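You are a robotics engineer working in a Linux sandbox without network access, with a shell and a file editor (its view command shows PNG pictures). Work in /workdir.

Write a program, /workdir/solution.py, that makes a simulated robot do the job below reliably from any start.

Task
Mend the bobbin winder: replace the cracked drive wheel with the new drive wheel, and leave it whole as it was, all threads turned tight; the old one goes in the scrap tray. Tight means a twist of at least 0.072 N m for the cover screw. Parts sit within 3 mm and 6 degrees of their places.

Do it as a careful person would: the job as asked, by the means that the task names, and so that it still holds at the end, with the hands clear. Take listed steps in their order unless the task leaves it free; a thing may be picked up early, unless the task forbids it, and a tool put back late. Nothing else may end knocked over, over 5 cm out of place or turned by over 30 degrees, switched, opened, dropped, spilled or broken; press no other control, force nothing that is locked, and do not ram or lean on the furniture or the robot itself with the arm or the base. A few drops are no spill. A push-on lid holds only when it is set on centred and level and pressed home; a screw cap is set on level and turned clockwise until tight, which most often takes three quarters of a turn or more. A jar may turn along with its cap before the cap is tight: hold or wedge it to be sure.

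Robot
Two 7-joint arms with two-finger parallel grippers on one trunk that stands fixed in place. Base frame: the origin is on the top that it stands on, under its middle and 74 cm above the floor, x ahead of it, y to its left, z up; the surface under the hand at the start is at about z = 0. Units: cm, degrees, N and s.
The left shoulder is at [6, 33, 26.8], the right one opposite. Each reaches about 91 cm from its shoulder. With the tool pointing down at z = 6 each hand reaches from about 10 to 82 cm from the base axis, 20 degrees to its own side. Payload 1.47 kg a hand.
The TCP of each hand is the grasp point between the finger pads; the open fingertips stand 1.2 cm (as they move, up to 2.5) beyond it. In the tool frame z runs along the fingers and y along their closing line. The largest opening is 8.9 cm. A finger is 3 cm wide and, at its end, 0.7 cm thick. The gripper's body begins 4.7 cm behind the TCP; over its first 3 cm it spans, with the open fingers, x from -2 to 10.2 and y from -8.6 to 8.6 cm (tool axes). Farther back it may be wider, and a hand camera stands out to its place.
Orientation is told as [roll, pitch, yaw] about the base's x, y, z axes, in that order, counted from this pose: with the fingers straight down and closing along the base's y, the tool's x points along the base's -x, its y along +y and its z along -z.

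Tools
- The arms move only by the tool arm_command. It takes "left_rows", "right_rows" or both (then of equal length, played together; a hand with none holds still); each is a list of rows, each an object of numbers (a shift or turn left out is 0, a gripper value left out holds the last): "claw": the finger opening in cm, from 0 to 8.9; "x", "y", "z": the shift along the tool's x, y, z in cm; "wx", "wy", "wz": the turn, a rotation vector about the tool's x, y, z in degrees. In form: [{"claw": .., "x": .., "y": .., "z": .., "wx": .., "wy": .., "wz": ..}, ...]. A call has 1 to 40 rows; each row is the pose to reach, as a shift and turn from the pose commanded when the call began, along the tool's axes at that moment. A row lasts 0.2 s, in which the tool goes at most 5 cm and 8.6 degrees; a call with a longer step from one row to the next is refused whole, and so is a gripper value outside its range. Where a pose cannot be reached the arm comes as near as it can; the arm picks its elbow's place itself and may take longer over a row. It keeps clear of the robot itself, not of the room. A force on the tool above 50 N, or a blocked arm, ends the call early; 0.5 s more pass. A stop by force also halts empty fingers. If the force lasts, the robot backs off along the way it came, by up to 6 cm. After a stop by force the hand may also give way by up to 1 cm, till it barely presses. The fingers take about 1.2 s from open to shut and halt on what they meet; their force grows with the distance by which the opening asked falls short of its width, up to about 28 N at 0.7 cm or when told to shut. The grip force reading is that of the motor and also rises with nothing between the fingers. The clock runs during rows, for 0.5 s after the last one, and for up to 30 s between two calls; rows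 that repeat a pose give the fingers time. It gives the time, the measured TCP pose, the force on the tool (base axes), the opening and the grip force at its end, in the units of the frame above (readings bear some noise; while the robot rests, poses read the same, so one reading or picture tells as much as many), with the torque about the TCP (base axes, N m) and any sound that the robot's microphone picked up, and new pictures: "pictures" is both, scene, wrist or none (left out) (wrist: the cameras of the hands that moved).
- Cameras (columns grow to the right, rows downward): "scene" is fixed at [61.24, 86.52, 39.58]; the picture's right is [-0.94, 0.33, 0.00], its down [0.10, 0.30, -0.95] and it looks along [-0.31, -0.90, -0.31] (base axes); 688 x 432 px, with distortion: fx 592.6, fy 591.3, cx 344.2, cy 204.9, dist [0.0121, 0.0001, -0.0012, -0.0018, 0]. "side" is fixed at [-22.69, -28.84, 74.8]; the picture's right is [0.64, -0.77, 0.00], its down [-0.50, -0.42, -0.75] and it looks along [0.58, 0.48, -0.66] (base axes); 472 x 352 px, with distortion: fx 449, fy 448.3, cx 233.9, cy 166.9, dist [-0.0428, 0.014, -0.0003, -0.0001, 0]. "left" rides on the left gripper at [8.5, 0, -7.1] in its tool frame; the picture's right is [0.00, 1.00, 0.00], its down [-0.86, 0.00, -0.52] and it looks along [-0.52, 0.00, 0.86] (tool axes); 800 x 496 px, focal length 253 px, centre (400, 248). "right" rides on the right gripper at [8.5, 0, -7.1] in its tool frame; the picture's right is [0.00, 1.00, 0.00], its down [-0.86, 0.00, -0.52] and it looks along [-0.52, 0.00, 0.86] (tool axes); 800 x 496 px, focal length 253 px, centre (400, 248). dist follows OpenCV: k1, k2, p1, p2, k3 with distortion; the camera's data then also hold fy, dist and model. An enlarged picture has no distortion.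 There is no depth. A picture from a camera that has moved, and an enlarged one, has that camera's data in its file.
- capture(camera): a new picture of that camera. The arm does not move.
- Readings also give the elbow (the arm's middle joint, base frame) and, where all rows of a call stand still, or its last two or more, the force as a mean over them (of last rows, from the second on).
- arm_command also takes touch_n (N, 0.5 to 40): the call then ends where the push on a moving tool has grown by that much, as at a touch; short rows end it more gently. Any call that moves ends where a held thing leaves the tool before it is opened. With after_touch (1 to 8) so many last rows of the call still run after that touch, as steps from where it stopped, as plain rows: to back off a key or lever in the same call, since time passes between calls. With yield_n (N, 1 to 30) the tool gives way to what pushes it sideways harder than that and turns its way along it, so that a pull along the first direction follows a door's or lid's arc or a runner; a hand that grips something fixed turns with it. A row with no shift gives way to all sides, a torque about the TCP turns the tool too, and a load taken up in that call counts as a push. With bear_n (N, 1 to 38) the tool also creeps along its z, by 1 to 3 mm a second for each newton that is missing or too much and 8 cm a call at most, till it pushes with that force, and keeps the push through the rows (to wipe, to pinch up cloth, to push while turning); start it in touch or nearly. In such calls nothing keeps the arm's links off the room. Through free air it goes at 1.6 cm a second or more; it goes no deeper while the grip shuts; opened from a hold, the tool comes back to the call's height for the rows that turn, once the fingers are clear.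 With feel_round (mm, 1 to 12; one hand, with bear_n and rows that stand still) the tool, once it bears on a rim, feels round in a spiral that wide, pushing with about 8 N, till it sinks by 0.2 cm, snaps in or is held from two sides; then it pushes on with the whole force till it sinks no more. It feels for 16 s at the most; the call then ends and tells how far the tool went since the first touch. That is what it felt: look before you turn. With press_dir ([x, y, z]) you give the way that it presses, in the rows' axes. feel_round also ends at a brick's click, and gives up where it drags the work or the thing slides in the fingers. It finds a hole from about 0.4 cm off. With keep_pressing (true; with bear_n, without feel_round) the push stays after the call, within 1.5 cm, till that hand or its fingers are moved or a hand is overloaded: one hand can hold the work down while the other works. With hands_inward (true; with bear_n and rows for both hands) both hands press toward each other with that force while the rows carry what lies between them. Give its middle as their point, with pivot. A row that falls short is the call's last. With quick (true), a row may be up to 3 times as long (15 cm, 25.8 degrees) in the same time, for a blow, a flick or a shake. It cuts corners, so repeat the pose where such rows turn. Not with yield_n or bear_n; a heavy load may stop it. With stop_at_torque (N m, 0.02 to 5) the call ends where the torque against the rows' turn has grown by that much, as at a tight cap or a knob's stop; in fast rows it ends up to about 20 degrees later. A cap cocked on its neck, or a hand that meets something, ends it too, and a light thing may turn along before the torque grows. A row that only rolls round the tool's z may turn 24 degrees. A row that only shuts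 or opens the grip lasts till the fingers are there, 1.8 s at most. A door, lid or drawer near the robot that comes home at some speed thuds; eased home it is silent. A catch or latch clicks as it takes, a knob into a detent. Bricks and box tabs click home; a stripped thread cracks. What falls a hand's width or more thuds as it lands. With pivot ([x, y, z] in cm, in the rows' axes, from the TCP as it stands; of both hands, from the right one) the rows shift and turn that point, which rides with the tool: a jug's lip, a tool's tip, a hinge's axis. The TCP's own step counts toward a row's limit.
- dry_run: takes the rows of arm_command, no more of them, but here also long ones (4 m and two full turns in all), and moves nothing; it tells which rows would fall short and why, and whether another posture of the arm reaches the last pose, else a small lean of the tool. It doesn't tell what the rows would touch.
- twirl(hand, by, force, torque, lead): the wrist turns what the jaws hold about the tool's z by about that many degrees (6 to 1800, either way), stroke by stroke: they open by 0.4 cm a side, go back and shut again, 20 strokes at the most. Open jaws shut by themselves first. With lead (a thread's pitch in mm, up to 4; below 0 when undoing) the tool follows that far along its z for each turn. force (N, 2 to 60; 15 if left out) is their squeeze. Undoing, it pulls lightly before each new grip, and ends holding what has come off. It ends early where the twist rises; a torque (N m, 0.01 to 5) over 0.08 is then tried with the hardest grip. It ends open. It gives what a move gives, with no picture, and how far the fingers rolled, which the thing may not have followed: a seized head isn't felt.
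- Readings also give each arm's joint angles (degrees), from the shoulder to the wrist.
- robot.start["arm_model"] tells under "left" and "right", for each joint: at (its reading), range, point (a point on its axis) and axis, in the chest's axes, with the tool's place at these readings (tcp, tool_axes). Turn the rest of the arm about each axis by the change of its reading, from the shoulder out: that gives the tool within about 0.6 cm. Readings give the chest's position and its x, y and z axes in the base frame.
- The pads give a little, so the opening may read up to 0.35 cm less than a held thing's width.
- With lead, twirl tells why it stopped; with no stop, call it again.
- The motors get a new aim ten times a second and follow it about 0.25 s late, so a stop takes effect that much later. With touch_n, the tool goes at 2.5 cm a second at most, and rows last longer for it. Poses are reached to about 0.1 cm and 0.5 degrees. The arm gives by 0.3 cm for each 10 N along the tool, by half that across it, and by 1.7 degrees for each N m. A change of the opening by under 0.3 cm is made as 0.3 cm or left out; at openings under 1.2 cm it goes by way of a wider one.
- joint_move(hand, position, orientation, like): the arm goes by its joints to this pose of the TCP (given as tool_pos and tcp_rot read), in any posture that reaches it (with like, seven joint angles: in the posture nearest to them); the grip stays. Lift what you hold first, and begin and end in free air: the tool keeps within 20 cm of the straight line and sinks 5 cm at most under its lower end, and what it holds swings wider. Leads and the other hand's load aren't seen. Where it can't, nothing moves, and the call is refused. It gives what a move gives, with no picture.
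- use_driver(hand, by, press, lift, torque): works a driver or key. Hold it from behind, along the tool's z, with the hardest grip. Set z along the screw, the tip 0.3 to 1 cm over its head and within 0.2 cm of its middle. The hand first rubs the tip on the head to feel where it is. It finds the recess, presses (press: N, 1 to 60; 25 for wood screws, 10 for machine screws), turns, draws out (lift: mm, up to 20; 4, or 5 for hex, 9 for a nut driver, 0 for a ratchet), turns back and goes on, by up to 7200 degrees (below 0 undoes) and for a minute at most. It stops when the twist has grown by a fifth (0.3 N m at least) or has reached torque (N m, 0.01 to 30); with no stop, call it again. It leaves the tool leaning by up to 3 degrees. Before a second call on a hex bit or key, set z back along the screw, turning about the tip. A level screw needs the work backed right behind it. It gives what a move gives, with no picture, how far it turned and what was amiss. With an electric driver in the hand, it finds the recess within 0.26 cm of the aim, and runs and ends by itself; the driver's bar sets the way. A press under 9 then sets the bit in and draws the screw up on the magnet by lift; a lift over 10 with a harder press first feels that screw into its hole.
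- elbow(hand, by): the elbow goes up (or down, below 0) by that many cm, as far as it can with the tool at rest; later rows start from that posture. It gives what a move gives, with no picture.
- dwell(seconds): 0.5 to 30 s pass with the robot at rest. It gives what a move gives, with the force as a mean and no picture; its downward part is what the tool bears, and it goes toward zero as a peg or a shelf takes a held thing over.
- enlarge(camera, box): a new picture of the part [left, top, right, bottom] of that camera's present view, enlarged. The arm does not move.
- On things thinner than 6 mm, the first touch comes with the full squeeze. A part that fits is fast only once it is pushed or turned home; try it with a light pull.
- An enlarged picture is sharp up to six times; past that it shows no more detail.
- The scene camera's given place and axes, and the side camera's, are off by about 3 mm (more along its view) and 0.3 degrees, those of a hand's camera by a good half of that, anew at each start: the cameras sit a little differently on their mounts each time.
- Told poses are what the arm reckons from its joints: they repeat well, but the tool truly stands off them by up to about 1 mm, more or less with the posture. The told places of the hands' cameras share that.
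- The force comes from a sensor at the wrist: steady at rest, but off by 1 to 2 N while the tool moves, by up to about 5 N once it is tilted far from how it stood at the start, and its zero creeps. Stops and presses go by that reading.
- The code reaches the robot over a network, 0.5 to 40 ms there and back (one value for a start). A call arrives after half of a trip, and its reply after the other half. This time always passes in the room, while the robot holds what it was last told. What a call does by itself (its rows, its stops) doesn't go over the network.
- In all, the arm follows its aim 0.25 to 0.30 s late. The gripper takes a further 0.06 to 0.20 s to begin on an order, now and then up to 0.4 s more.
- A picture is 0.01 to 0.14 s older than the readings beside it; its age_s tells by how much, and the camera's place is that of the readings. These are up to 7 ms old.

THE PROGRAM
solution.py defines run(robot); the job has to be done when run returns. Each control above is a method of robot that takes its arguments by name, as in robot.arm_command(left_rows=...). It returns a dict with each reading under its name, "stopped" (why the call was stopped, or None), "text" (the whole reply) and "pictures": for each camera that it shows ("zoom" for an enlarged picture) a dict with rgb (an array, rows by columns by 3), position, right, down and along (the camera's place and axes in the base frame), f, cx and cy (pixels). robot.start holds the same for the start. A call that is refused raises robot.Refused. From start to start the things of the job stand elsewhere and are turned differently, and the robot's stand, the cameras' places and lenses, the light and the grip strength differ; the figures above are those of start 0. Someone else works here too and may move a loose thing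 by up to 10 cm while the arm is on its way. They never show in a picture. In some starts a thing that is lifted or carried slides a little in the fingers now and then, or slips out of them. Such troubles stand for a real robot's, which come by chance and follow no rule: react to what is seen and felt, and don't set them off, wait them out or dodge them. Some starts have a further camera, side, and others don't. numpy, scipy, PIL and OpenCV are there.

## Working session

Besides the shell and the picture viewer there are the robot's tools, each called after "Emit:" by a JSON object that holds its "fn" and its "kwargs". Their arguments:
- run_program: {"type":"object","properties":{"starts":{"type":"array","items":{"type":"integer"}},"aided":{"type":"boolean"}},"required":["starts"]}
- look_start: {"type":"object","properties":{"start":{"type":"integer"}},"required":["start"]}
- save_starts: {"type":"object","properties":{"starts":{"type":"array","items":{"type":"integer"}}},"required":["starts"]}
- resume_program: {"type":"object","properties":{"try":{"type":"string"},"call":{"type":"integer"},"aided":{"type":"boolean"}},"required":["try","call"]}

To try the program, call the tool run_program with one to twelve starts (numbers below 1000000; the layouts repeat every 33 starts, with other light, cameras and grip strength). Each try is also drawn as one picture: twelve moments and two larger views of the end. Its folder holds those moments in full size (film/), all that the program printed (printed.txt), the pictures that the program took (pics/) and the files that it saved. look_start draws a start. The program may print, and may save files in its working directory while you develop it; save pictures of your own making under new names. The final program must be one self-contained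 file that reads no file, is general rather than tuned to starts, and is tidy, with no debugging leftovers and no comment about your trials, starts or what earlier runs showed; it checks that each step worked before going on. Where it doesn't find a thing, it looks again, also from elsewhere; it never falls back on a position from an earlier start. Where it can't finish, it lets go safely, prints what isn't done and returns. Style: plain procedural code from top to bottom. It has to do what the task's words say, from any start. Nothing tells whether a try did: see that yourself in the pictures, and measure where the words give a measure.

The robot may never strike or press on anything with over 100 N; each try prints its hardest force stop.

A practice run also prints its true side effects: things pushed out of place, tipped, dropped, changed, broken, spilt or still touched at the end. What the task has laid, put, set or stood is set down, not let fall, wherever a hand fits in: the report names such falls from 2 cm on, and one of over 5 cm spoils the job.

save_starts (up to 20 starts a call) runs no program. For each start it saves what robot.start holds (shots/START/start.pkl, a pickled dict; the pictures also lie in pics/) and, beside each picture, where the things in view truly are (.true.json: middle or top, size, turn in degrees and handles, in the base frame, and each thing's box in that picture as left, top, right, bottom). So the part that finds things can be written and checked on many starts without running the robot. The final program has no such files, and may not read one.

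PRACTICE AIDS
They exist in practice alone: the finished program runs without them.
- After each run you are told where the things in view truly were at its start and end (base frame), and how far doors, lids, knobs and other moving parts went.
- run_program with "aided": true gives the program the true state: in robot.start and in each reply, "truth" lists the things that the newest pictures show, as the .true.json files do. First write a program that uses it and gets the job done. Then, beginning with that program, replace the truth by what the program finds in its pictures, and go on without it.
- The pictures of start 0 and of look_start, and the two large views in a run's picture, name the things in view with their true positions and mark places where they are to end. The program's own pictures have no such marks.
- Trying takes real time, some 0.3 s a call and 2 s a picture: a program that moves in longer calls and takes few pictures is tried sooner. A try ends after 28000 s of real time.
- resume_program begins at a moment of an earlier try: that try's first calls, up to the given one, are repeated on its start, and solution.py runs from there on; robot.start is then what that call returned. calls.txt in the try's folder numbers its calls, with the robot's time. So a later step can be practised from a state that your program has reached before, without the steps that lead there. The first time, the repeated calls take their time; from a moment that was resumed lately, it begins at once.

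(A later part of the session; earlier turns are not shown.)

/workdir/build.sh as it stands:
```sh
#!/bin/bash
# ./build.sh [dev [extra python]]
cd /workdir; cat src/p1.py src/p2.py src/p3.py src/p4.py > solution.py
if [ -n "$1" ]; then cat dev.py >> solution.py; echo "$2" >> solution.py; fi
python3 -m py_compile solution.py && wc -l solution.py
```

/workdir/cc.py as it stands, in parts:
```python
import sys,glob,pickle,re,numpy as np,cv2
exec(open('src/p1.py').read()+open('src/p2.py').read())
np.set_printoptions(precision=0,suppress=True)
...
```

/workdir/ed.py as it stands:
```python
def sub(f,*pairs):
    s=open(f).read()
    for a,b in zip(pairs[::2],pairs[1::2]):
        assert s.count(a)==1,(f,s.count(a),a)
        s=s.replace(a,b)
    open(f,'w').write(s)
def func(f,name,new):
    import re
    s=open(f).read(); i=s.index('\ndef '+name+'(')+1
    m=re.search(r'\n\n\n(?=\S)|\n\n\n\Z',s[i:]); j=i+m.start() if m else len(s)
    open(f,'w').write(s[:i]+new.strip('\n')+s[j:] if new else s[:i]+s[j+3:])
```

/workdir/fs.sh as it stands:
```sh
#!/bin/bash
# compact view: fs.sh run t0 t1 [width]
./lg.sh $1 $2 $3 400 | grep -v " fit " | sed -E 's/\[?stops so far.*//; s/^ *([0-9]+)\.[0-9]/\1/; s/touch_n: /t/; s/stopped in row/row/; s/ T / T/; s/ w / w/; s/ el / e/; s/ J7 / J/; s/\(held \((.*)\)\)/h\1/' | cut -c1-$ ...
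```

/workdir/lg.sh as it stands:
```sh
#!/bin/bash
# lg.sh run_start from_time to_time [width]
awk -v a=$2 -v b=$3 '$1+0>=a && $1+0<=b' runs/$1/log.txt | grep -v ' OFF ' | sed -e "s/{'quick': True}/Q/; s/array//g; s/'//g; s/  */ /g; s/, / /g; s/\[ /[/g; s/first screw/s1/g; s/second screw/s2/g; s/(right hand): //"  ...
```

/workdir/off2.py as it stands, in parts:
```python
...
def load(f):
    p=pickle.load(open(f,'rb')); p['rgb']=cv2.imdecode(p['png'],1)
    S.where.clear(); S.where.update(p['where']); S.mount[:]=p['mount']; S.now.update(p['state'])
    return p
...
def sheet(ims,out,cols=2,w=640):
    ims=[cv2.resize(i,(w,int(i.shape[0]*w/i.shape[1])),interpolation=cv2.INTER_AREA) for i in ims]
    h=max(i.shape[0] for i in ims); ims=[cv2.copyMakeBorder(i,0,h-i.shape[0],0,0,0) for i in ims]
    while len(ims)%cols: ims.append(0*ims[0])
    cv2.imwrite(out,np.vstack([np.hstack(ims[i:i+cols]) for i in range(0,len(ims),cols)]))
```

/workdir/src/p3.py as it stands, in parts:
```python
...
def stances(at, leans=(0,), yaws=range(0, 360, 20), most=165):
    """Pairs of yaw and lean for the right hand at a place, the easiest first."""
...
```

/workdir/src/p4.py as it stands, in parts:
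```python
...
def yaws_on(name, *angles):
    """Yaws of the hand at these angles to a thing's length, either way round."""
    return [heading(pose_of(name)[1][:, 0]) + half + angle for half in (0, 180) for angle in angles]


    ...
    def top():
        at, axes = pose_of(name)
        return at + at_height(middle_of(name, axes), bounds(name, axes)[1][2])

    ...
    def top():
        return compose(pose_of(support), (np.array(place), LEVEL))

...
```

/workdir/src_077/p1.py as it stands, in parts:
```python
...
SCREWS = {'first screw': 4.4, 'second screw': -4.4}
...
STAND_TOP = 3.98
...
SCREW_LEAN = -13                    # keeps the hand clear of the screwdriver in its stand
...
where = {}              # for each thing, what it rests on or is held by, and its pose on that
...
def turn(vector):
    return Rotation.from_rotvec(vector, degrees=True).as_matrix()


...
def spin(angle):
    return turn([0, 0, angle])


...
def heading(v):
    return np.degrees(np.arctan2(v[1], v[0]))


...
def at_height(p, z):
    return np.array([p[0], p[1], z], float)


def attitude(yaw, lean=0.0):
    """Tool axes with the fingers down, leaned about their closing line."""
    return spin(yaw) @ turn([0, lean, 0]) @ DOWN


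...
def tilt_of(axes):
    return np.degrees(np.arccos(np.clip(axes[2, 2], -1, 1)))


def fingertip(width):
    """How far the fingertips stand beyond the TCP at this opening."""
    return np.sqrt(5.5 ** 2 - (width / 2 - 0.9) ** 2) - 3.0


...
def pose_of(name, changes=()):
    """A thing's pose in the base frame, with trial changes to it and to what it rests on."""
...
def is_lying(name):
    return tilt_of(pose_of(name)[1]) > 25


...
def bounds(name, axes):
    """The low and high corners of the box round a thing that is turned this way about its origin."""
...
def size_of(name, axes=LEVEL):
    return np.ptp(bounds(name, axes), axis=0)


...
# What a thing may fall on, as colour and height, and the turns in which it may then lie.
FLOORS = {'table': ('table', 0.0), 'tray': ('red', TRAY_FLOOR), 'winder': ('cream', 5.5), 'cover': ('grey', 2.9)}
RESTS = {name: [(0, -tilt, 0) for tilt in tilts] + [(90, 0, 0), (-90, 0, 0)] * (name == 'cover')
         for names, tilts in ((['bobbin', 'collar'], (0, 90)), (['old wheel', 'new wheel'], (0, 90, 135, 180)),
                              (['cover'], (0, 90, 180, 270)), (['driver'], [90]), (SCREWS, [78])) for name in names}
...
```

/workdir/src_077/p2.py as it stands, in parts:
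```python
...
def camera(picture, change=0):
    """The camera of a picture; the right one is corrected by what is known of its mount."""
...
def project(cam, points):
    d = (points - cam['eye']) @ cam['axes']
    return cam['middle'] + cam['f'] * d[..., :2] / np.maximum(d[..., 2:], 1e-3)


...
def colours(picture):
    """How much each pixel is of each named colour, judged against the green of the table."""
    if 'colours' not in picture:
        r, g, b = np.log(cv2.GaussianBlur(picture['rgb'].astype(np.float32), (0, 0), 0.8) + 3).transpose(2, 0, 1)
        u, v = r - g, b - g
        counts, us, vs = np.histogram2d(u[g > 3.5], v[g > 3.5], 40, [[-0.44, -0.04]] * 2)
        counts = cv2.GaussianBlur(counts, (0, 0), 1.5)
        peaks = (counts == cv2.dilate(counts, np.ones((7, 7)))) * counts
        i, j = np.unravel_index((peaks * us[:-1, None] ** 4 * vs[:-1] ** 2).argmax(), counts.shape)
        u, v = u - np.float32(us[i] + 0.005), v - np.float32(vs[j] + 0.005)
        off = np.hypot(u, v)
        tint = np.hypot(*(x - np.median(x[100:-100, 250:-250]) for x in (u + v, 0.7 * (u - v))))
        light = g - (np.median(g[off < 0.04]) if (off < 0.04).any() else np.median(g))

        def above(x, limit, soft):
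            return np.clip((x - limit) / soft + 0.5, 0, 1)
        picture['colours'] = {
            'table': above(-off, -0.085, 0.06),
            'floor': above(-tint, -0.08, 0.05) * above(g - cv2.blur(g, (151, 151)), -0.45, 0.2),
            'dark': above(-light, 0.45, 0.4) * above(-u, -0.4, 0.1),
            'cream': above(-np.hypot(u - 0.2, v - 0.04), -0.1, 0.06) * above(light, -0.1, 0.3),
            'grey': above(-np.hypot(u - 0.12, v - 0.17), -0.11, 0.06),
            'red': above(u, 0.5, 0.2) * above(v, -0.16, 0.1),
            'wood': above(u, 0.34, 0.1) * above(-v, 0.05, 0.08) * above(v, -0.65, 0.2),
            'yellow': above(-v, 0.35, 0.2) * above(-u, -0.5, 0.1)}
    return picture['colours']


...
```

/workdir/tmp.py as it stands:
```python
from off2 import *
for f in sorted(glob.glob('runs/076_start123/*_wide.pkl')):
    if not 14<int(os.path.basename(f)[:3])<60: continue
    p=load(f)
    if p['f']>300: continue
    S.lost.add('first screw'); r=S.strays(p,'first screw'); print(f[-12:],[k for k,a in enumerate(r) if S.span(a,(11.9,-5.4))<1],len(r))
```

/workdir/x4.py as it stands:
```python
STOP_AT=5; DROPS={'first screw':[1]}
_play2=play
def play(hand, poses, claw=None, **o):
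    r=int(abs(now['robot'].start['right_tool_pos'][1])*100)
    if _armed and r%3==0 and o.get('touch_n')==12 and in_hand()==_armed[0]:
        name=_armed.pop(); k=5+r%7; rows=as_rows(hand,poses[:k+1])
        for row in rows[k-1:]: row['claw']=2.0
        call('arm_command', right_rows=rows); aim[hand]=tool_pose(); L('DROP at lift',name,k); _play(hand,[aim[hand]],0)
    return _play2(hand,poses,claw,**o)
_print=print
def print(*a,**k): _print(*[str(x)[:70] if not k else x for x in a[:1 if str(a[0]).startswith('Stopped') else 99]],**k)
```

```bash
cd /workdir && python3 -c "
from off2 import *
print(S.size_of('first screw',S.turn(S.RESTS['first screw'][0]))*1.05)" && cat > e1.py <<'EOF'
from ed import *
P4='src/p4.py'
func(P4,'lying_grasp','''
def lying_grasp(name, yaw, shift):
    """Where the tool has to be to grip a lying thing; a long one near its top, or else on the camera's side."""
    at, axes = pose_of(name)
    low, high = bounds(name, spin(-yaw) @ axes)
    length, width, _ = high - low
    shift += max(0, length / 2 - 2.6) * (1 if spin(yaw)[:, 0] @ axes[:, 2] > 0.5 else -1)
    tips = at_height((low + high) / 2, max(low[2] + 0.1, high[2] - 3))
    return at + spin(yaw) @ (tips + (shift, 0, fingertip(width))), attitude(yaw)
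''')
func(P4,'grasp_options','''
def lying_options(name):
    """Pairs of yaw and shift across the fingers for a lying thing. It is best taken with the camera toward its top."""
    at, axes = pose_of(name)
    if tilt_of(axes) > 165:
        return [(yaw, shift) for shift in ((-0.9, 1.2) if name in SCREWS else [0]) for yaw, _ in stances(at)]
    ways, askew = [(0, 180), (0, 0)], (90, -90, 150, -150, 30, -30, 120, -120, 60, -60)
    if name in SCREWS:
        ways = [(-1.77, 180), (1.77, 0), *itertools.product((0, 1, -1, 1.35, -1.35), askew)]
    elif size_of(name).max() < 5:
        ways += [(0, angle) for angle in askew[:6]]
    return [(heading(axes[:, 2]) + angle, shift) for shift, angle in ways]


def grasp_options(name):
    """The stances in which a thing can be gripped."""
    support, (at, axes) = where[name][0], pose_of(name)
    if name == 'cover' and abs(axes[2, 0]) < 0.7:
        return stances(at, (0,), yaws_on(name, 0), 180 if support == 'table' else 165)
    if is_lying(name):
        return lying_options(name)
    if name in SCREWS:
        return stances(at, (SCREW_LEAN,), yaws_on(support, *range(0, 180, 15)))
    if support == 'stand':
        return stances(at, (0,), yaws_on(name, 0, 90))
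    if support == 'winder':
        return stances(at, (0,), yaws_on(support, 0, -25, 25)) if 'wheel' in name else stances(at)
    return stances(at, (0, -12, 12)) + stances(at, (-22, 22, -27, -32, -40), range(0, 360, 8))
''')
EOF
python3 e1.py && ./build.sh dev "" && python3 - <<'E'
from off2 import *
ims=[]
for n in ('015','022','027','033'):
    p=load('runs/076_start123/%s_wide.pkl'%n); x,y=S.project(S.camera(p),np.array([11.9,-5.4,8.8])); M=np.float32([[3,0,200-3*x],[0,3,150-3*y]])
    c=S.colours(p)
    ims+=[cv2.warpAffine(p['rgb'][...,::-1].copy(),M,(400,300),flags=cv2.INTER_CUBIC), cv2.cvtColor(cv2.warpAffine(np.uint8(255*c['grey']),M,(400,300)),8)]
sheet(ims,'/tmp/v.png',4,330)
E
```

```text
[1.76 0.91 1.  ]
1982 solution.py
```

View /tmp/v.png

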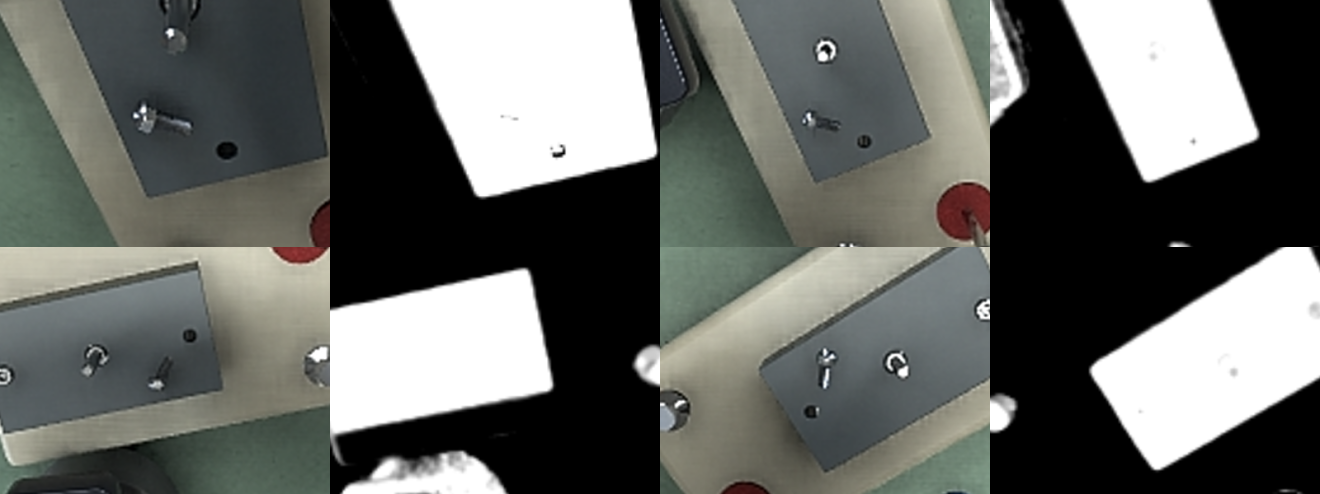

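```bash
cd /workdir && cat > e1.py <<'EOF'
from ed import *
sub('src/p2.py','''        light = g - (np.median(g[off < 0.04]) if (off < 0.04).any() else np.median(g))
''','''        light = g - (np.median(g[off < 0.04]) if (off < 0.04).any() else np.median(g))
        gleam = g - cv2.medianBlur(np.uint8(45 * g + 0.5), int(picture['f'] / 7) | 1) / np.float32(45)
        speckle = cv2.GaussianBlur(np.minimum(np.abs(gleam), 0.25), (0, 0), picture['f'] / 250)
''',
'''        picture['colours'] = {
''','''        grey = above(-np.hypot(u - 0.12, v - 0.17), -0.11, 0.06)
        steel = grey * above(speckle, 0.12, 0.06)
        picture['colours'] = {
''',
'''* above(g - cv2.blur(g, (151, 151)), -0.45, 0.2),''','''* above(g - cv2.blur(g, (151, 151)), -0.45, 0.2) * (1 - steel),''',
"""'grey': above(-np.hypot(u - 0.12, v - 0.17), -0.11, 0.06),""","""'grey': grey - steel,""")
sub('src/p1.py',"""'winder': ('cream', 5.5), 'cover': ('grey', 2.9)}""","""'winder': ('cream', 5.5), 'cover': ('grey', 2.9),
          'stand': ('wood', STAND_TOP)}""")
EOF
python3 e1.py && python3 tmp.py && python3 rec.py '05[2-5]*/*' screw | tail -1 && python3 rec.py '076*/*' screw | tail -1
```

```text
015_wide.pkl [4] 35
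022_wide.pkl [0] 12
027_wide.pkl [] 7
033_wide.pkl [0] 9
037_wide.pkl [] 24
044_wide.pkl [0] 11
051_wide.pkl [] 23
058_wide.pkl [] 17
{'TP': 93, 'FP': 15, 'FN': 5, 'TN': 432} cpu 0.4 TP shares [0.45 0.46 0.48 0.5  0.51 0.51 0.52 0.53] other [0.49 0.5  0.52 0.55 0.62 0.63 0.64 0.65]
{'TP': 130, 'FP': 18, 'FN': 22, 'TN': 877} cpu 0.4 TP shares [0.45 0.45 0.46 0.46 0.46 0.46 0.46 0.47] other [0.58 0.59 0.59 0.59 0.6  0.6  0.61 0.65]
```

```bash
cd /workdir && sed -i 's/STOP_AT=5/STOP_AT=6/' x4.py && ./build.sh dev "$(cat x4.py)"
```

```text
1997 solution.py
```

Emit:
{"fn": "run_program", "kwargs": {"starts": [103,108,114,115,122,123,125,136,137], "aided": true}}

```text
start 103: the program ran to its end; ended at 256 s after 187 calls; force stops 0; side effects: none; picture: runs/078_start103/film.png
truly, at the start (base frame, cm): bobbin winder middle [26.6, -24.9, 5.5], turned 7.0 degrees; new drive wheel middle [43.4, -45.5, 1.1], turned -72.0 degrees; wheel cover middle [23.6, -25.3, 6.9], turned 7.0 degrees; bobbin middle [23.6, -25.3, 10.0], turned 7.0 degrees; cover screw middle [19.3, -25.9, 8.0], turned 7.0 degrees; cover screw middle [28.0, -24.7, 8.0], turned 7.0 degrees; bobbin collar middle [23.6, -25.3, 9.0], turned 7.0 degrees; scrap top [12.9, -6.0, 0.4], turned -13.0 degrees; leaflet middle [51.4, -1.7, 13.3], turned -37.0 degrees; cross screwdriver middle [57.4, -30.6, 7.8], turned -41.0 degrees; scrap tray middle [12.9, -6.0, 1.1], turned -13.0 degrees
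truly, at the end (base frame, cm): bobbin winder middle [26.5, -24.9, 5.5], turned 7.0 degrees; new drive wheel middle [43.4, -45.5, 1.1], turned -72.0 degrees; wheel cover middle [23.6, -25.3, 7.0], turned 7.0 degrees; bobbin middle [27.6, -9.3, 0.6], turned 28.0 degrees; cover screw middle [19.2, -25.9, 8.0], turned 7.0 degrees; cover screw middle [52.7, -26.7, 4.1], turned -174.0 degrees; bobbin collar middle [32.6, -39.3, 0.5], turned 123.0 degrees; scrap top [12.9, -6.0, 0.4], turned -13.0 degrees; cross screwdriver middle [57.4, -30.6, 7.8], turned -41.0 degrees; leaflet middle [51.4, -1.7, 13.3], turned -37.0 degrees
Trying again: the first screw slipped out of the fingers.
  t 227.3 step 5
Stopped: (dev stop). Not done:
t 255.8 cpu 41

start 108: the program ran to its end; ended at 292 s after 250 calls; force stops 0; side effects: none; picture: runs/078_start108/film.png
truly, at the start (base frame, cm): bobbin winder middle [20.2, -21.0, 5.5], turned -74.0 degrees; new drive wheel middle [32.8, -12.4, 1.1], turned 27.0 degrees; wheel cover middle [19.3, -18.1, 6.9], turned -74.0 degrees; bobbin middle [19.3, -18.1, 10.0], turned -74.0 degrees; cover screw middle [18.1, -13.9, 8.0], turned -74.0 degrees; cover screw middle [20.5, -22.3, 8.0], turned -74.0 degrees; bobbin collar middle [19.3, -18.1, 9.0], turned -74.0 degrees; scrap top [28.2, 1.5, 0.4], turned 137.0 degrees; leaflet middle [57.4, -1.3, 13.3], turned -49.0 degrees; cross screwdriver middle [52.0, -28.2, 7.8], turned -45.0 degrees; scrap tray middle [28.2, 1.5, 1.1], turned 137.0 degrees
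truly, at the end (base frame, cm): bobbin winder middle [20.2, -21.0, 5.5], turned -74.0 degrees; new drive wheel middle [32.8, -12.4, 1.1], turned 27.0 degrees; wheel cover middle [19.3, -18.1, 7.0], turned -74.0 degrees; bobbin middle [35.5, -22.3, 0.6], turned -93.0 degrees; cover screw middle [18.1, -13.9, 8.0], turned -74.0 degrees; cover screw middle [47.6, -24.1, 4.1], turned 159.0 degrees; bobbin collar middle [36.3, -34.1, 0.5], turned 18.0 degrees; scrap top [29.6, 2.9, 0.4], turned 138.0 degrees; cross screwdriver middle [52.0, -28.2, 7.8], turned -45.0 degrees; leaflet middle [57.4, -1.3, 13.3], turned -49.0 degrees; scrap tray middle [29.6, 2.9, 1.1], turned 138.0 degrees
Trying again: the first screw slipped out of the fingers.
  t 204.4 step 5
Trying again: the first screw does not go into its hole.
  t 242.1 step 5
Stopped: (dev stop). Not done:
t 292.3 cpu 23

start 114: the program ran to its end; ended at 438 s after 397 calls; force stops 0; side effects: none; picture: runs/078_start114/film.png
truly, at the start (base frame, cm): bobbin winder middle [24.1, -23.5, 5.5], turned 11.0 degrees; new drive wheel middle [29.3, -44.9, 1.1], turned 14.0 degrees; wheel cover middle [21.2, -24.1, 6.9], turned 11.0 degrees; bobbin middle [21.2, -24.1, 10.0], turned 11.0 degrees; cover screw middle [16.9, -24.9, 8.0], turned 11.0 degrees; cover screw middle [25.5, -23.2, 8.0], turned 11.0 degrees; bobbin collar middle [21.2, -24.0, 9.0], turned 11.0 degrees; scrap top [9.3, -11.3, 0.4], turned -47.0 degrees; leaflet middle [44.3, 7.7, 13.3], turned -54.0 degrees; cross screwdriver middle [52.9, -29.9, 7.8], turned -38.0 degrees
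truly, at the end (base frame, cm): bobbin winder middle [24.1, -23.5, 5.5], turned 11.0 degrees; new drive wheel middle [29.3, -44.9, 1.1], turned 14.0 degrees; wheel cover middle [21.2, -24.1, 7.0], turned 11.0 degrees; bobbin middle [24.9, -7.9, 0.6], turned 31.0 degrees; cover screw middle [16.9, -24.9, 8.0], turned 11.0 degrees; cover screw middle [48.1, -26.2, 4.1], turned 149.0 degrees; bobbin collar middle [36.3, -36.1, 0.5], turned 142.0 degrees; scrap top [9.3, -11.3, 0.4], turned -47.0 degrees; cross screwdriver middle [52.9, -29.9, 7.8], turned -38.0 degrees; leaflet middle [44.3, 7.7, 13.3], turned -54.0 degrees; scrap tray middle [9.3, -11.3, 1.1], turned -47.0 degrees
Trying again: the first screw slipped out of the fingers.
  t 233.9 step 5
Trying again: the right hand cannot get there.
  t 277.9 step 5
Trying again: the first screw does not go into its hole.
  t 301.3 step 5
Trying again: the first screw does not go into its hole.
  t 322.7 step 5
Trying again: the fingers did not close on the first screw.
  t 374.7 step 5
Stopped: (dev stop). Not done:
t 437.8 cpu 79

start 115: the program ran to its end; ended at 349 s after 357 calls; force stops 0; side effects: none; picture: runs/078_start115/film.png
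truly, at the start (base frame, cm): bobbin winder middle [20.0, -18.9, 5.5], turned -92.0 degrees; new drive wheel middle [35.0, -32.3, 1.1], turned 44.0 degrees; wheel cover middle [20.1, -15.9, 6.9], turned -92.0 degrees; bobbin middle [20.1, -15.9, 10.0], turned -92.0 degrees; cover screw middle [20.3, -11.5, 8.0], turned -92.0 degrees; cover screw middle [19.9, -20.3, 8.0], turned -92.0 degrees; bobbin collar middle [20.1, -15.9, 9.0], turned -92.0 degrees; scrap top [26.7, 8.9, 0.4], turned -70.0 degrees; cross screwdriver middle [50.2, -32.8, 7.8], turned -51.0 degrees; leaflet middle [54.6, -9.0, 13.3], turned -42.0 degrees; scrap tray middle [26.7, 8.9, 1.1], turned -70.0 degrees
truly, at the end (base frame, cm): bobbin winder middle [19.4, -16.7, 5.5], turned -93.0 degrees; new drive wheel middle [35.0, -32.3, 1.1], turned 44.0 degrees; wheel cover middle [19.5, -13.8, 7.0], turned -93.0 degrees; bobbin middle [35.1, -17.9, 0.6], turned -113.0 degrees; cover screw middle [19.8, -9.4, 8.0], turned -93.0 degrees; cover screw middle [21.5, -24.0, 6.6], turned 20.0 degrees; bobbin collar middle [32.1, -10.9, 0.5], turned 2.0 degrees; scrap top [26.7, 8.9, 0.4], turned -70.0 degrees; cross screwdriver middle [50.2, -32.8, 7.8], turned -51.0 degrees; scrap tray middle [26.7, 8.9, 1.1], turned -70.0 degrees; leaflet middle [54.6, -9.0, 13.3], turned -42.0 degrees
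Trying again: the first screw slipped out of the fingers.
  t 191.6 step 5
Trying again: the hand cannot get at the first screw.
  t 216.1 step 5
Trying again: the first screw does not come free.
  t 233.7 step 5
Trying again: the hand cannot get at the first screw.
  t 264.9 step 5
Trying again: the fingers did not close on the first screw.
  t 329.7 step 5
Stopped: the hand cannot get at the first screw. Not done:
t 348.9 cpu 66

start 122: the program ran to its end; ended at 383 s after 328 calls; force stops 0; side effects: none; picture: runs/078_start122/film.png
truly, at the start (base frame, cm): bobbin winder middle [32.5, -20.4, 5.5], turned -15.0 degrees; new drive wheel middle [30.4, -39.7, 1.1], turned 95.0 degrees; wheel cover middle [29.6, -19.6, 6.9], turned -15.0 degrees; bobbin middle [29.6, -19.6, 10.0], turned -15.0 degrees; cover screw middle [25.3, -18.5, 8.0], turned -15.0 degrees; cover screw middle [33.8, -20.8, 8.0], turned -15.0 degrees; bobbin collar middle [29.6, -19.6, 9.0], turned -15.0 degrees; scrap top [15.1, -3.6, 0.4], turned -82.0 degrees; leaflet middle [50.1, 0.1, 13.3], turned -50.0 degrees; cross screwdriver middle [51.9, -35.7, 7.8], turned -46.0 degrees; scrap tray middle [15.1, -3.6, 1.1], turned -82.0 degrees
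truly, at the end (base frame, cm): bobbin winder middle [29.4, -20.6, 5.5], turned -7.0 degrees; new drive wheel middle [30.4, -39.7, 1.1], turned 95.0 degrees; wheel cover middle [26.4, -20.3, 7.0], turned -7.0 degrees; bobbin middle [28.7, -3.6, 0.6], turned 5.0 degrees; cover screw middle [22.0, -19.7, 8.0], turned -7.0 degrees; cover screw middle [48.3, -27.9, 0.3], turned -164.0 degrees; bobbin collar middle [36.6, -8.7, 0.5], turned 57.0 degrees; cracked drive wheel middle [26.4, -20.3, 6.9], turned -4.0 degrees; scrap top [15.1, -3.6, 0.4], turned -82.0 degrees; scrap tray middle [15.1, -3.6, 1.1], turned -82.0 degrees; cross screwdriver middle [51.9, -35.7, 7.8], turned -46.0 degrees; leaflet middle [50.1, 0.1, 13.3], turned -50.0 degrees
Trying again: the first screw slipped out of the fingers.
  t 227.4 step 5
Trying again: the first screw has not stayed where it was put.
  t 253.9 step 5
Trying again: the first screw has not stayed where it was put.
  t 270.6 step 5
Trying again: the first screw does not come free.
  t 289.5 step 5
Trying again: the fingers did not close on the first screw.
  t 357.3 step 5
Stopped: the first screw has not stayed where it was put. Not done:
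t 383.4 cpu 76

start 123: the program ran to its end; ended at 290 s after 220 calls; force stops 0; side effects: none; picture: runs/078_start123/film.png
truly, at the start (base frame, cm): bobbin winder middle [13.3, -5.5, 5.5], turned -84.0 degrees; new drive wheel middle [26.8, -42.0, 1.1], turned 6.0 degrees; wheel cover middle [13.0, -2.5, 6.9], turned -84.0 degrees; bobbin middle [13.0, -2.5, 10.0], turned -84.0 degrees; cover screw middle [12.5, 1.9, 8.0], turned -84.0 degrees; cover screw middle [13.4, -6.8, 8.0], turned -84.0 degrees; bobbin collar middle [13.0, -2.5, 9.0], turned -84.0 degrees; scrap top [36.6, -8.8, 0.4], turned -161.0 degrees; scrap tray middle [36.6, -8.8, 1.1], turned -161.0 degrees; cross screwdriver middle [38.0, -42.7, 7.8], turned -84.0 degrees; leaflet middle [61.0, -12.9, 13.3], turned -94.0 degrees
truly, at the end (base frame, cm): bobbin winder middle [13.2, -5.8, 5.5], turned -85.0 degrees; new drive wheel middle [26.8, -42.0, 1.1], turned 6.0 degrees; wheel cover middle [12.9, -2.8, 7.0], turned -85.0 degrees; bobbin middle [27.8, 3.6, 0.6], turned -104.0 degrees; cover screw middle [12.5, 1.5, 8.0], turned -85.0 degrees; cover screw middle [37.2, -36.8, 4.1], turned 0.0 degrees; bobbin collar middle [24.8, -2.4, 0.5], turned 77.0 degrees; scrap top [36.6, -8.8, 0.4], turned -161.0 degrees; cross screwdriver middle [38.0, -42.7, 7.8], turned -84.0 degrees; scrap tray middle [36.6, -8.8, 1.1], turned -161.0 degrees; leaflet middle [61.0, -12.9, 13.3], turned -94.0 degrees
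Trying again: the first screw slipped out of the fingers.
  t 219.4 step 5
Trying again: the first screw does not come free.
  t 234.5 step 5
Stopped: (dev stop). Not done:
t 290.1 cpu 53

start 125: the program ran to its end; ended at 417 s after 373 calls; force stops 0; side effects: none; picture: runs/078_start125/film.png
truly, at the start (base frame, cm): bobbin winder middle [31.2, -15.1, 5.5], turned -64.0 degrees; new drive wheel middle [14.4, -12.4, 1.1], turned 126.0 degrees; wheel cover middle [29.8, -12.5, 6.9], turned -64.0 degrees; bobbin middle [29.8, -12.5, 10.0], turned -64.0 degrees; cover screw middle [27.9, -8.5, 8.0], turned -64.0 degrees; cover screw middle [31.8, -16.4, 8.0], turned -64.0 degrees; bobbin collar middle [29.8, -12.5, 9.0], turned -64.0 degrees; scrap top [17.3, 8.5, 0.4], turned -52.0 degrees; leaflet middle [53.1, -9.2, 13.3], turned -83.0 degrees; cross screwdriver middle [30.3, -42.5, 7.8], turned -84.0 degrees; scrap tray middle [17.3, 8.5, 1.1], turned -52.0 degrees
truly, at the end (base frame, cm): bobbin winder middle [29.2, -11.5, 5.5], turned -63.0 degrees; new drive wheel middle [14.4, -12.4, 1.1], turned 126.0 degrees; wheel cover middle [27.8, -8.8, 7.0], turned -63.0 degrees; bobbin middle [32.8, 5.6, 0.6], turned -45.0 degrees; cover screw middle [25.8, -4.9, 8.0], turned -63.0 degrees; cover screw middle [31.1, -36.2, 4.4], turned 15.0 degrees; bobbin collar middle [25.9, 0.6, 0.5], turned 22.0 degrees; cracked drive wheel middle [27.8, -8.8, 6.9], turned -62.0 degrees; scrap top [17.3, 8.5, 0.4], turned -52.0 degrees; leaflet middle [53.1, -9.2, 13.3], turned -83.0 degrees; scrap tray middle [17.3, 8.5, 1.1], turned -52.0 degrees; cross screwdriver middle [30.3, -42.5, 7.8], turned -84.0 degrees
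Trying again: the first screw slipped out of the fingers.
  t 204.7 step 5
Trying again: the first screw does not come free.
  t 231.6 step 5
Trying again: the fingers did not close on the first screw.
  t 297.6 step 5
Trying again: the first screw has not stayed where it was put.
  t 325.6 step 5
Trying again: the first screw does not come free.
  t 343.8 step 5
Stopped: the fingers did not close on the first screw. Not done:
t 417.1 cpu 47

start 136: the program ran to its end; ended at 345 s after 304 calls; force stops 0; side effects: none; picture: runs/078_start136/film.png
truly, at the start (base frame, cm): bobbin winder middle [26.6, -24.9, 5.5], turned 7.0 degrees; new drive wheel middle [43.4, -45.5, 1.1], turned -72.0 degrees; wheel cover middle [23.6, -25.3, 6.9], turned 7.0 degrees; bobbin middle [23.6, -25.3, 10.0], turned 7.0 degrees; cover screw middle [19.3, -25.9, 8.0], turned 7.0 degrees; cover screw middle [28.0, -24.7, 8.0], turned 7.0 degrees; bobbin collar middle [23.6, -25.3, 9.0], turned 7.0 degrees; scrap top [12.9, -6.0, 0.4], turned -13.0 degrees; leaflet middle [51.4, -1.7, 13.3], turned -37.0 degrees; cross screwdriver middle [57.4, -30.6, 7.8], turned -41.0 degrees
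truly, at the end (base frame, cm): bobbin winder middle [23.8, -25.7, 5.5], turned 5.0 degrees; new drive wheel middle [43.4, -45.5, 1.1], turned -72.0 degrees; wheel cover middle [20.8, -25.9, 7.0], turned 5.0 degrees; bobbin middle [27.7, -9.4, 0.6], turned 28.0 degrees; cover screw middle [16.4, -26.3, 8.0], turned 5.0 degrees; cover screw middle [31.0, -49.5, 0.4], turned -42.0 degrees; bobbin collar middle [32.8, -39.2, 0.5], turned 9.0 degrees; cracked drive wheel middle [20.8, -25.9, 6.9], turned 5.0 degrees; scrap top [12.9, -6.0, 0.4], turned -13.0 degrees; cross screwdriver middle [57.4, -30.6, 7.8], turned -41.0 degrees; leaflet middle [51.4, -1.7, 13.3], turned -37.0 degrees
Trying again: the first screw slipped out of the fingers.
  t 204.4 step 5
Trying again: the first screw has not stayed where it was put.
  t 225.8 step 5
Trying again: the first screw does not come free.
  t 244.0 step 5
Trying again: the fingers did not close on the first screw.
  t 306.6 step 5
Trying again: the fingers did not close on the first screw.
  t 320.7 step 5
Stopped: the first screw slipped out of the fingers. Not done:
t 345.3 cpu 32

start 137: the program ran to its end; ended at 321 s after 272 calls; force stops 1, the hardest at 64 N; side effects: none; picture: runs/078_start137/film.png
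truly, at the start (base frame, cm): bobbin winder middle [29.6, -14.6, 5.5], turned -23.0 degrees; new drive wheel middle [12.5, -40.7, 1.1], turned 105.0 degrees; wheel cover middle [26.9, -13.5, 6.9], turned -23.0 degrees; bobbin middle [26.9, -13.5, 10.0], turned -23.0 degrees; cover screw middle [22.8, -11.7, 8.0], turned -23.0 degrees; cover screw middle [30.9, -15.2, 8.0], turned -23.0 degrees; bobbin collar middle [26.9, -13.5, 9.0], turned -23.0 degrees; scrap top [18.8, 5.2, 0.4], turned -63.0 degrees; leaflet middle [51.2, -0.8, 13.3], turned -58.0 degrees; cross screwdriver middle [44.9, -35.2, 7.8], turned -52.0 degrees; scrap tray middle [18.8, 5.2, 1.1], turned -63.0 degrees
truly, at the end (base frame, cm): bobbin winder middle [29.6, -14.7, 5.5], turned -23.0 degrees; new drive wheel middle [12.5, -40.7, 1.1], turned 105.0 degrees; wheel cover middle [26.9, -13.5, 7.0], turned -23.0 degrees; bobbin middle [31.9, -1.5, 0.6], turned -23.0 degrees; cover screw middle [22.8, -11.7, 8.0], turned -23.0 degrees; cover screw middle [41.1, -30.5, 4.1], turned 20.0 degrees; bobbin collar middle [37.0, -5.4, 0.5], turned 52.0 degrees; scrap top [18.8, 5.2, 0.4], turned -63.0 degrees; cross screwdriver middle [44.8, -35.0, 7.8], turned -54.0 degrees; leaflet middle [51.2, -0.8, 13.3], turned -58.0 degrees
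Trying again: the first screw slipped out of the fingers.
  t 204.5 step 5
Trying again: the right hand was stopped on its way: stopped in row 8 
  t 279.4 step 5
Stopped: (dev stop). Not done:
t 320.6 cpu 39
```

```bash
cd /workdir && ./fs.sh 078_start122 222 300 175 | grep -v -E "RECOG|search|OFF|unreach" | head -70
```

```text
222 #140 r 12 {t12} [34.05 -20.63 15.78] [-0.1 -13.1 -164.8] F [-0.1 0.2 -0.2] T0.0 w0.87 e56 J2 h[33.79 -20.69 13.88] 
224 #141 r 6 [35.75 -20.18 23.61] [-0.1 -13.1 -164.8] F [0.0 0.0 -0.1] T-0.01 w0.87 e56 J2 h[35.49 -20.24 21.71] 
224 #141 > insert s1 stand (-6 0 4.9) 13
226 #144 r 4 Q [47.85 -29.61 13.67] [0.0 -13.4 -95.7] F [-0.1 0.3 0.0] T0.01 w2.41 e56 J-63 h[47.81 -29.88 11.77] [heard: thud]
226 #144 DROP s1 4
227 #145 r 1 [47.85 -29.61 13.67] [0.0 -13.4 -95.7] F [-0.1 0.2 -0.1] T0.0 w0.0 e56 J-63 h[47.81 -29.88 11.77] 
227 #145 MISHAP <run_path>.Mishap: the s1 slipped out of the fingers
227 #147 truth [(in winder [32.5 -20.4 5.5] -15.0 0) (ive wheel [30.4 -39.7 1.1] 95.0 0) (eel cover [29.6 -19.7 7.0] -15.0 0) (bobbin [28.7 -3.6 0.6] 5.0 0) (ver screw [25.3 -
228 #148 r 1 [47.85 -29.62 13.67] [0.0 -13.4 -95.7] F [-0.2 0.3 0.1] T0.0 w2.99 e56 J-63 
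231 #149 r 2 {t10} [47.83 -29.66 18.65] [0.0 -13.3 -95.7] F [-0.1 0.1 0.1] T0.0 w2.99 e56 J-66 
232 #150 elbow [9.11 -32.1 56.4]
232 #150 > take s1 
232 #152 STRAYS 017_wide s1 10 [48.31 -27.67 0. ] [35.2 -20.68 5.55] [39.07 -27.94 5.55] [39.99 -25.56 5.55] cpu 1.7
232 #158 > hunt s1 
238 #161 r 5 Q [47.79 -29.89 27.99] [-0.3 12.0 -175.8] F [0.0 0.4 -0.1] T-0.02 w8.79 e56 J-4 
238 #163 STRAYS 025_wide s1 17 [48.31 -27.58 0. ] [35.16 -7.08 0. ] [25.02 -20.6 8.45] [51.86 -17.14 0. ] cpu 1.4
244 #173 r 5 Q [28.72 -19.03 17.44] [0.1 0.1 144.0] F [-0.1 0.3 0.2] T0.0 w2.64 e51 J48 
244 #174 measured winder True [29.6 -19.57 0.05] -14.7 [8.96 8.81] [(in winder [32.5 -20.4 5.5] -15.0 0) (ive wheel [30.4 -39.7 1.1] 95.0 0) (eel cover [29.6 -19.7 7.0] -15.0 
245 #176 r 1 Q [28.78 -19.01 14.96] [0.2 0.0 144.1] F [-0.2 0.5 0.1] T0.0 w2.64 e52 J48 
246 #178 r 1 [28.8 -19.06 12.56] [0.0 0.1 144.1] F [-0.1 0.3 0.1] T0.0 w2.64 e52 J48 
247 #179 r 3 {t5} [28.8 -19.02 11.07] [0.0 0.1 144.1] F [-0.1 0.4 0.3] T0.0 w2.64 e53 J48 
249 #180 r 1 [28.78 -19.02 11.06] [0.0 0.1 144.1] F [0.0 0.3 0.1] T0.0 w0.55 e53 J48 
250 #181 r 10 {t12} [28.61 -19.0 11.02] [0.1 -0.2 144.1] F [-5.4 0.4 0.2] T-0.03 w0.55 e53 J48 h[29.41 -19.58 8.97] row 3 TOUCH 
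250 #182 r 1 [28.62 -19.0 11.02] [0.2 -0.2 144.0] F [-8.5 -0.1 1.0] T-0.04 w0.55 e53 J48 h[29.41 -19.58 8.97] 
252 #183 r 1 [28.62 -19.0 11.02] [0.1 -0.2 144.0] F [0.0 0.4 0.0] T-0.01 w2.0 e53 J48 
253 #184 r 2 [28.76 -18.96 16.29] [-0.2 0.0 144.1] F [0.2 0.6 0.2] T-0.01 w2.0 e51 J48 
253 #185 MISHAP <run_path>.Mishap: the s1 has not stayed where it was put
253 #187 truth [(in winder [32.3 -20.4 5.5] -15.0 0) (ive wheel [30.4 -39.7 1.1] 95.0 0) (eel cover [29.4 -19.7 7.0] -15.0 0) (bobbin [28.7 -3.6 0.6] 5.0 0) (ver screw [25.2 -
255 #188 r 1 [28.76 -18.96 16.26] [-0.1 0.0 144.1] F [0.1 0.3 -0.1] T-0.01 w4.99 e51 J48 
258 #189 r 2 {t10} [28.77 -19.02 21.35] [-0.1 0.0 144.0] F [0.0 0.3 -0.2] T-0.01 w4.99 e50 J48 
259 #190 elbow [-9.3 -37.31 51.99]
259 #190 > take s1 
261 #195 r 5 Q [30.18 -20.09 17.49] [-0.2 0.0 -125.5] F [-0.1 0.4 0.0] T0.0 w2.61 e53 J-21 
261 #196 measured winder True [29.38 -19.59 0.05] -14.5 [8.96 8.81] [(in winder [32.3 -20.4 5.5] -15.0 0) (ive wheel [30.4 -39.7 1.1] 95.0 0) (eel cover [29.4 -19.7 7.0] -15.0
262 #198 r 1 Q [30.03 -20.08 14.96] [-0.2 -0.1 -125.8] F [0.0 0.3 -0.1] T0.0 w2.61 e54 J-21 
263 #200 r 1 [29.99 -20.06 12.56] [-0.2 -0.1 -125.8] F [-0.1 0.1 -0.2] T0.0 w2.61 e54 J-21 
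264 #201 r 3 {t5} [30.02 -20.07 11.05] [0.3 0.1 -125.8] F [0.0 0.5 0.4] T-0.01 w2.61 e55 J-21 
265 #202 r 1 [29.77 -19.94 11.0] [-0.2 0.0 -125.7] F [-7.4 5.9 1.5] T-0.01 w0.55 e55 J-21 
266 #203 r 10 {t12} [29.79 -20.06 10.98] [0.0 -0.2 -125.7] F [-5.0 1.3 0.0] T0.01 w0.55 e55 J-20 h[29.4  -19.75 8.99] row 3 TOUCH 
267 #204 r 1 [29.79 -20.06 10.98] [0.0 -0.2 -125.7] F [-8.5 0.1 1.0] T0.0 w0.55 e55 J-20 h[29.4  -19.75 8.99] 
269 #205 r 1 [29.81 -20.05 10.99] [0.0 -0.2 -125.6] F [0.0 0.4 -0.2] T0.0 w2.0 e55 J-20 
270 #206 r 2 [30.0 -20.05 16.27] [0.1 0.1 -125.7] F [0.0 0.5 -0.2] T-0.01 w2.0 e53 J-20 
270 #207 MISHAP <run_path>.Mishap: the s1 has not stayed where it was put
270 #209 truth [(in winder [32.7 -20.8 5.5] -14.0 0) (ive wheel [30.4 -39.7 1.1] 95.0 0) (eel cover [29.8 -20.1 7.0] -13.0 0) (bobbin [28.7 -3.6 0.6] 5.0 0) (ver screw [25.5 -
272 #210 r 1 [30.0 -20.05 16.27] [0.1 0.0 -125.7] F [0.1 0.5 0.0] T-0.01 w4.99 e53 J-20 
274 #211 r 2 {t10} [29.96 -20.08 21.27] [0.1 0.1 -125.7] F [0.1 0.4 0.0] T-0.01 w4.99 e52 J-20 
275 #212 elbow [-5.51 -42.9 52.42]
275 #212 > take s1 
278 #218 r 10 Q [30.01 -20.07 17.47] [0.1 0.1 54.0] F [0.3 0.2 0.2] T0.01 w2.61 e52 J136 
278 #219 measured winder False [29.38 -19.59 0.05] -14.5 [8.96 8.81] [(in winder [32.7 -20.8 5.5] -14.0 0) (ive wheel [30.4 -39.7 1.1] 95.0 0) (eel cover [29.8 -20.1 7.0] -13.
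278 #221 measured winder True [29.8 -20.07 -0. ] -13.3 [8.96 8.81] [(in winder [32.7 -20.8 5.5] -14.0 0) (ive wheel [30.4 -39.7 1.1] 95.0 0) (eel cover [29.8 -20.1 7.0] -13.0 
282 #223 r 1 Q [30.44 -20.52 14.96] [0.1 0.0 55.6] F [0.2 0.1 0.1] T0.0 w2.61 e53 J134 
282 #225 r 1 [30.41 -20.58 12.45] [0.1 0.0 55.5] F [-0.2 0.1 0.1] T0.0 w2.61 e53 J134 
284 #226 r 3 {t5} [30.45 -20.55 10.94] [0.0 0.0 55.5] F [0.1 0.2 -0.1] T0.0 w2.61 e54 J134 
285 #227 r 1 [30.19 -20.39 10.98] [0.4 0.1 55.6] F [-7.6 5.1 1.3] T0.0 w0.55 e54 J134 
286 #228 r 10 {t12} [30.21 -20.57 10.94] [0.3 0.3 55.5] F [-2.6 1.1 -0.1] T0.01 w0.55 e54 J134 h[29.81 -20.3  8.91] row 4 TOUCH 
287 #229 r 1 [30.2 -20.57 10.95] [0.3 0.3 55.5] F [-0.8 2.1 0.0] T-0.01 w0.55 e54 J134 h[29.8  -20.3  8.92] 
288 #230 r 1 [30.19 -20.61 10.97] [0.3 0.3 55.5] F [0.0 0.3 0.1] T0.0 w2.0 e54 J134 
289 #231 r 2 [30.11 -20.61 16.23] [0.2 0.2 55.5] F [-0.1 0.5 -0.2] T0.0 w2.0 e52 J133 
289 #232 MISHAP <run_path>.Mishap: the s1 does not come free
289 #234 truth [(in winder [33.1 -21.2 5.5] -13.0 0) (ive wheel [30.4 -39.7 1.1] 95.0 0) (eel cover [30.2 -20.6 7.0] -12.0 0) (bobbin [28.7 -3.6 0.6] 5.0 0) (ver screw [25.9 -
291 #235 r 1 [30.22 -20.63 16.33] [0.2 0.3 55.5] F [0.2 0.1 0.0] T0.0 w4.99 e52 J133 
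293 #236 r 2 {t10} [30.22 -20.61 21.33] [0.2 0.2 55.5] F [0.2 0.4 0.4] T-0.01 w4.99 e51 J134 
295 #237 elbow [-8.31 -37.11 52.62]
297 #244 r 8 Q [29.71 -20.13 14.38] [0.3 -0.2 160.1] F [0.1 0.2 0.4] T0.0 w2.0 e54 J57 
297 #245 measured winder True [29.92 -20.47 0.01] -12.5 [8.96 8.82] [(in winder [33.1 -21.2 5.5] -13.0 0) (ive wheel [30.4 -39.7 1.1] 95.0 0) (eel cover [30.2 -20.6 7.0] -12.0
```

```bash
cd /workdir && ./fs.sh 078_start125 202 236 175 | grep -v -E "RECOG|search|OFF|unreach" | head -40
```

```text
203 #144 r 5 Q [30.87 -35.27 13.59] [-0.1 -13.2 -133.8] F [0.0 -0.2 -0.1] T-0.01 w2.39 e55 J-36 h[30.68 -35.41 11.69] 
203 #144 DROP s1 5
204 #145 r 1 [30.87 -35.27 13.59] [-0.1 -13.2 -133.8] F [0.1 -0.2 -0.1] T0.0 w0.0 e55 J-36 h[30.68 -35.41 11.69] 
204 #145 MISHAP <run_path>.Mishap: the s1 slipped out of the fingers
204 #147 truth [(in winder [31.2 -15.2 5.5] -64.0 0) (ive wheel [14.4 -12.4 1.1] 126.0 0) (eel cover [29.8 -12.5 7.0] -63.0 0) (bobbin [32.8 5.6 0.6] -45.0 0) (ver screw [27.9
206 #148 r 1 [30.87 -35.27 13.59] [-0.1 -13.2 -133.8] F [0.0 -0.2 -0.1] T0.0 w3.0 e55 J-36 
208 #149 r 2 {t10} [30.84 -35.33 18.58] [-0.1 -13.1 -133.8] F [0.1 -0.1 -0.2] T-0.01 w3.0 e54 J-37 
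209 #150 elbow [-6.21 -35.2 53.9]
209 #150 > take s1 
209 #152 STRAYS 017_wide s1 8 [31.06 -36.24 3.99] [25.13 -39.28 0. ] [32.51 -37.36 0. ] [16.43 -60.66 0. ] cpu 1.7
209 #158 > hunt s1 
216 #161 r 3 Q [31.87 -35.58 28.03] [0.1 12.2 174.3] F [-0.1 -0.1 0.0] T0.0 w8.76 e47 J0 
216 #163 STRAYS 025_wide s1 19 [31.05 -36.51 3.99] [25.84 -39.64 0. ] [26.01 -41.17 0. ] [30.02 -13.11 8.45] cpu 1.6
221 #171 r 6 Q [29.59 -11.18 17.46] [-0.2 0.4 103.8] F [-0.3 -0.5 0.0] T0.01 w2.6 e52 J93 
221 #172 measured winder True [29.86 -12.43 0.05] -63.4 [8.96 8.81] [(in winder [31.2 -15.2 5.5] -64.0 0) (ive wheel [14.4 -12.4 1.1] 126.0 0) (eel cover [29.8 -12.5 7.0] -63.
223 #174 r 1 Q [29.68 -11.22 15.03] [0.1 -0.2 103.9] F [-0.1 -0.2 0.1] T0.01 w2.6 e52 J92 
223 #176 r 1 [29.72 -11.18 12.47] [0.1 -0.1 103.9] F [0.0 -0.2 -0.1] T0.0 w2.6 e53 J92 
225 #177 r 3 {t5} [29.67 -11.19 11.04] [0.0 -0.2 103.9] F [0.0 -0.1 0.2] T0.01 w2.6 e54 J92 
226 #178 r 1 [29.55 -11.22 10.99] [0.2 -0.1 103.9] F [-3.3 -0.7 0.3] T-0.02 w0.56 e54 J92 
227 #179 r 10 {t12} [29.55 -11.22 10.98] [0.3 -0.4 103.9] F [-3.8 -1.3 -0.1] T-0.04 w0.56 e54 J92 h[29.88 -12.16 8.99] row 3 TOUCH 
228 #180 r 1 [29.54 -11.2 10.97] [0.2 -0.1 103.8] F [-6.2 -2.6 0.4] T-0.07 w0.56 e54 J93 h[29.88 -12.15 8.99] 
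230 #181 r 1 [29.55 -11.2 10.98] [0.2 -0.1 103.8] F [0.0 -0.1 0.0] T0.0 w2.0 e54 J93 
231 #182 r 2 [29.7 -11.21 16.29] [0.0 -0.1 103.8] F [0.1 -0.2 0.0] T0.0 w2.0 e52 J92 
231 #183 MISHAP <run_path>.Mishap: the s1 does not come free
231 #185 truth [(in winder [31.2 -15.1 5.5] -64.0 0) (ive wheel [14.4 -12.4 1.1] 126.0 0) (eel cover [29.8 -12.5 7.0] -64.0 0) (bobbin [32.8 5.6 0.6] -45.0 0) (ver screw [27.9
233 #186 r 1 [29.68 -11.23 16.28] [-0.1 -0.1 103.8] F [0.2 -0.3 0.0] T0.0 w5.0 e52 J92 
235 #187 r 2 {t10} [29.64 -11.16 21.26] [-0.2 -0.1 103.8] F [0.1 -0.2 0.1] T0.0 w5.0 e51 J93 
```

```bash
cd /workdir && python3 rec.py '078*/*' screw | cut -c1-110 | tail -60
```

```text
FP 078_start108/020 first screw [ 36.   -18.43   0.  ] 0.54 near 0.1 err 0.6
FP 078_start114/023 first screw [35.37 -8.15  0.  ] 0.61 near 0.1 err 0.6
FP 078_start114/029 first screw [35.25 -8.09  0.  ] 0.60 near 0.2 err 0.7
FN 078_start114/033 first screw [35.22 -8.1   0.  ] 0.39 near 0.1 err 0.0
FN 078_start114/035 first screw [35.27 -8.27  0.  ] 0.44 near 0.2 err 0.1
FP 078_start114/046 first screw [36.19 -2.96  0.  ] 0.55 near 0.1 err 0.8
FP 078_start115/022 first screw [ 19.64 -37.15   0.  ] 0.48 near 11.4 err 12.3
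FP 078_start115/042 first screw [ 20.33 -16.53   8.36] 0.49 near 5.0 err 4.8
FP 078_start115/043 first screw [ 20.   -15.6    8.36] 0.67 near 4.1 err 4.6
FP 078_start115/055 first screw [ 21.41 -34.51   0.  ] 0.48 near 8.3 err 9.2
FP 078_start115/074 first screw [ 19.76 -16.53   8.36] 0.50 near 4.8 err 4.7
FP 078_start115/087 first screw [ 15.56 -33.2    0.  ] 0.46 near 11.0 err 11.9
FN 078_start122/018 first screw [ 48.31 -27.67   0.  ] 0.45 near 0.2 err 0.2
FN 078_start122/026 first screw [ 48.31 -27.58   0.  ] 0.36 near 0.3 err 0.5
FP 078_start122/031 first screw [ 30.05 -20.04   8.45] 0.64 near 5.0 err 5.2
FP 078_start122/050 first screw [ 27.45 -20.23   8.45] 0.67 near 5.2 err 5.4
FN 078_start125/018 first screw [ 31.06 -36.24   3.99] 0.43 near 0.1 err 0.1
FN 078_start125/026 first screw [ 31.05 -36.51   3.99] 0.05 near 0.3 err 0.8
FP 078_start125/029 first screw [ 30.02 -13.11   8.45] 0.55 near 5.1 err 5.0
FP 078_start125/051 first screw [ 28.84 -11.47   8.44] 0.62 near 5.2 err 5.0
FN 078_start136/018 first screw [ 27.68 -24.84   8.41] 0.44 near 0.2 err 0.3
FP 078_start136/020 first screw [ 24.46 -25.22   8.41] 0.60 near 3.1 err 3.4
FP 078_start136/032 first screw [ 24.8  -25.68   8.41] 0.49 near 0.1 err 0.6
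FP 078_start136/033 first screw [ 24.87 -25.78   8.41] 0.50 near 0.2 err 0.6
FP 078_start136/034 first screw [ 25.06 -25.54   8.41] 0.53 near 0.5 err 0.4
FP 078_start137/021 first screw [ 28.38 -12.76   8.39] 0.58 near 0.1 err 0.3
FP 078_start137/022 first screw [ 28.81 -12.65   8.39] 0.46 near 0.3 err 1.2
FP 078_start137/024 first screw [ 31.75 -38.9    0.  ] 0.56 near 0.1 err 0.6
FP 078_start137/028 first screw [ 32.49 -38.53   0.  ] 0.57 near 0.1 err 0.7
{'TP': 12, 'FP': 22, 'FN': 7, 'TN': 87} cpu 0.4 TP shares [0.49 0.53 0.54 0.55 0.56 0.57 0.58 0.6 ] other [0.5
```

```bash
cd /workdir && sed -i 's/sheet(ims\[:12\],.\/tmp\/v.png.,3,480)/sheet(ims[:30],"\/tmp\/v.png",5,320)/' rec.py && python3 rec.py '078*/*' screw >/dev/null
```

```text
(no output)
```

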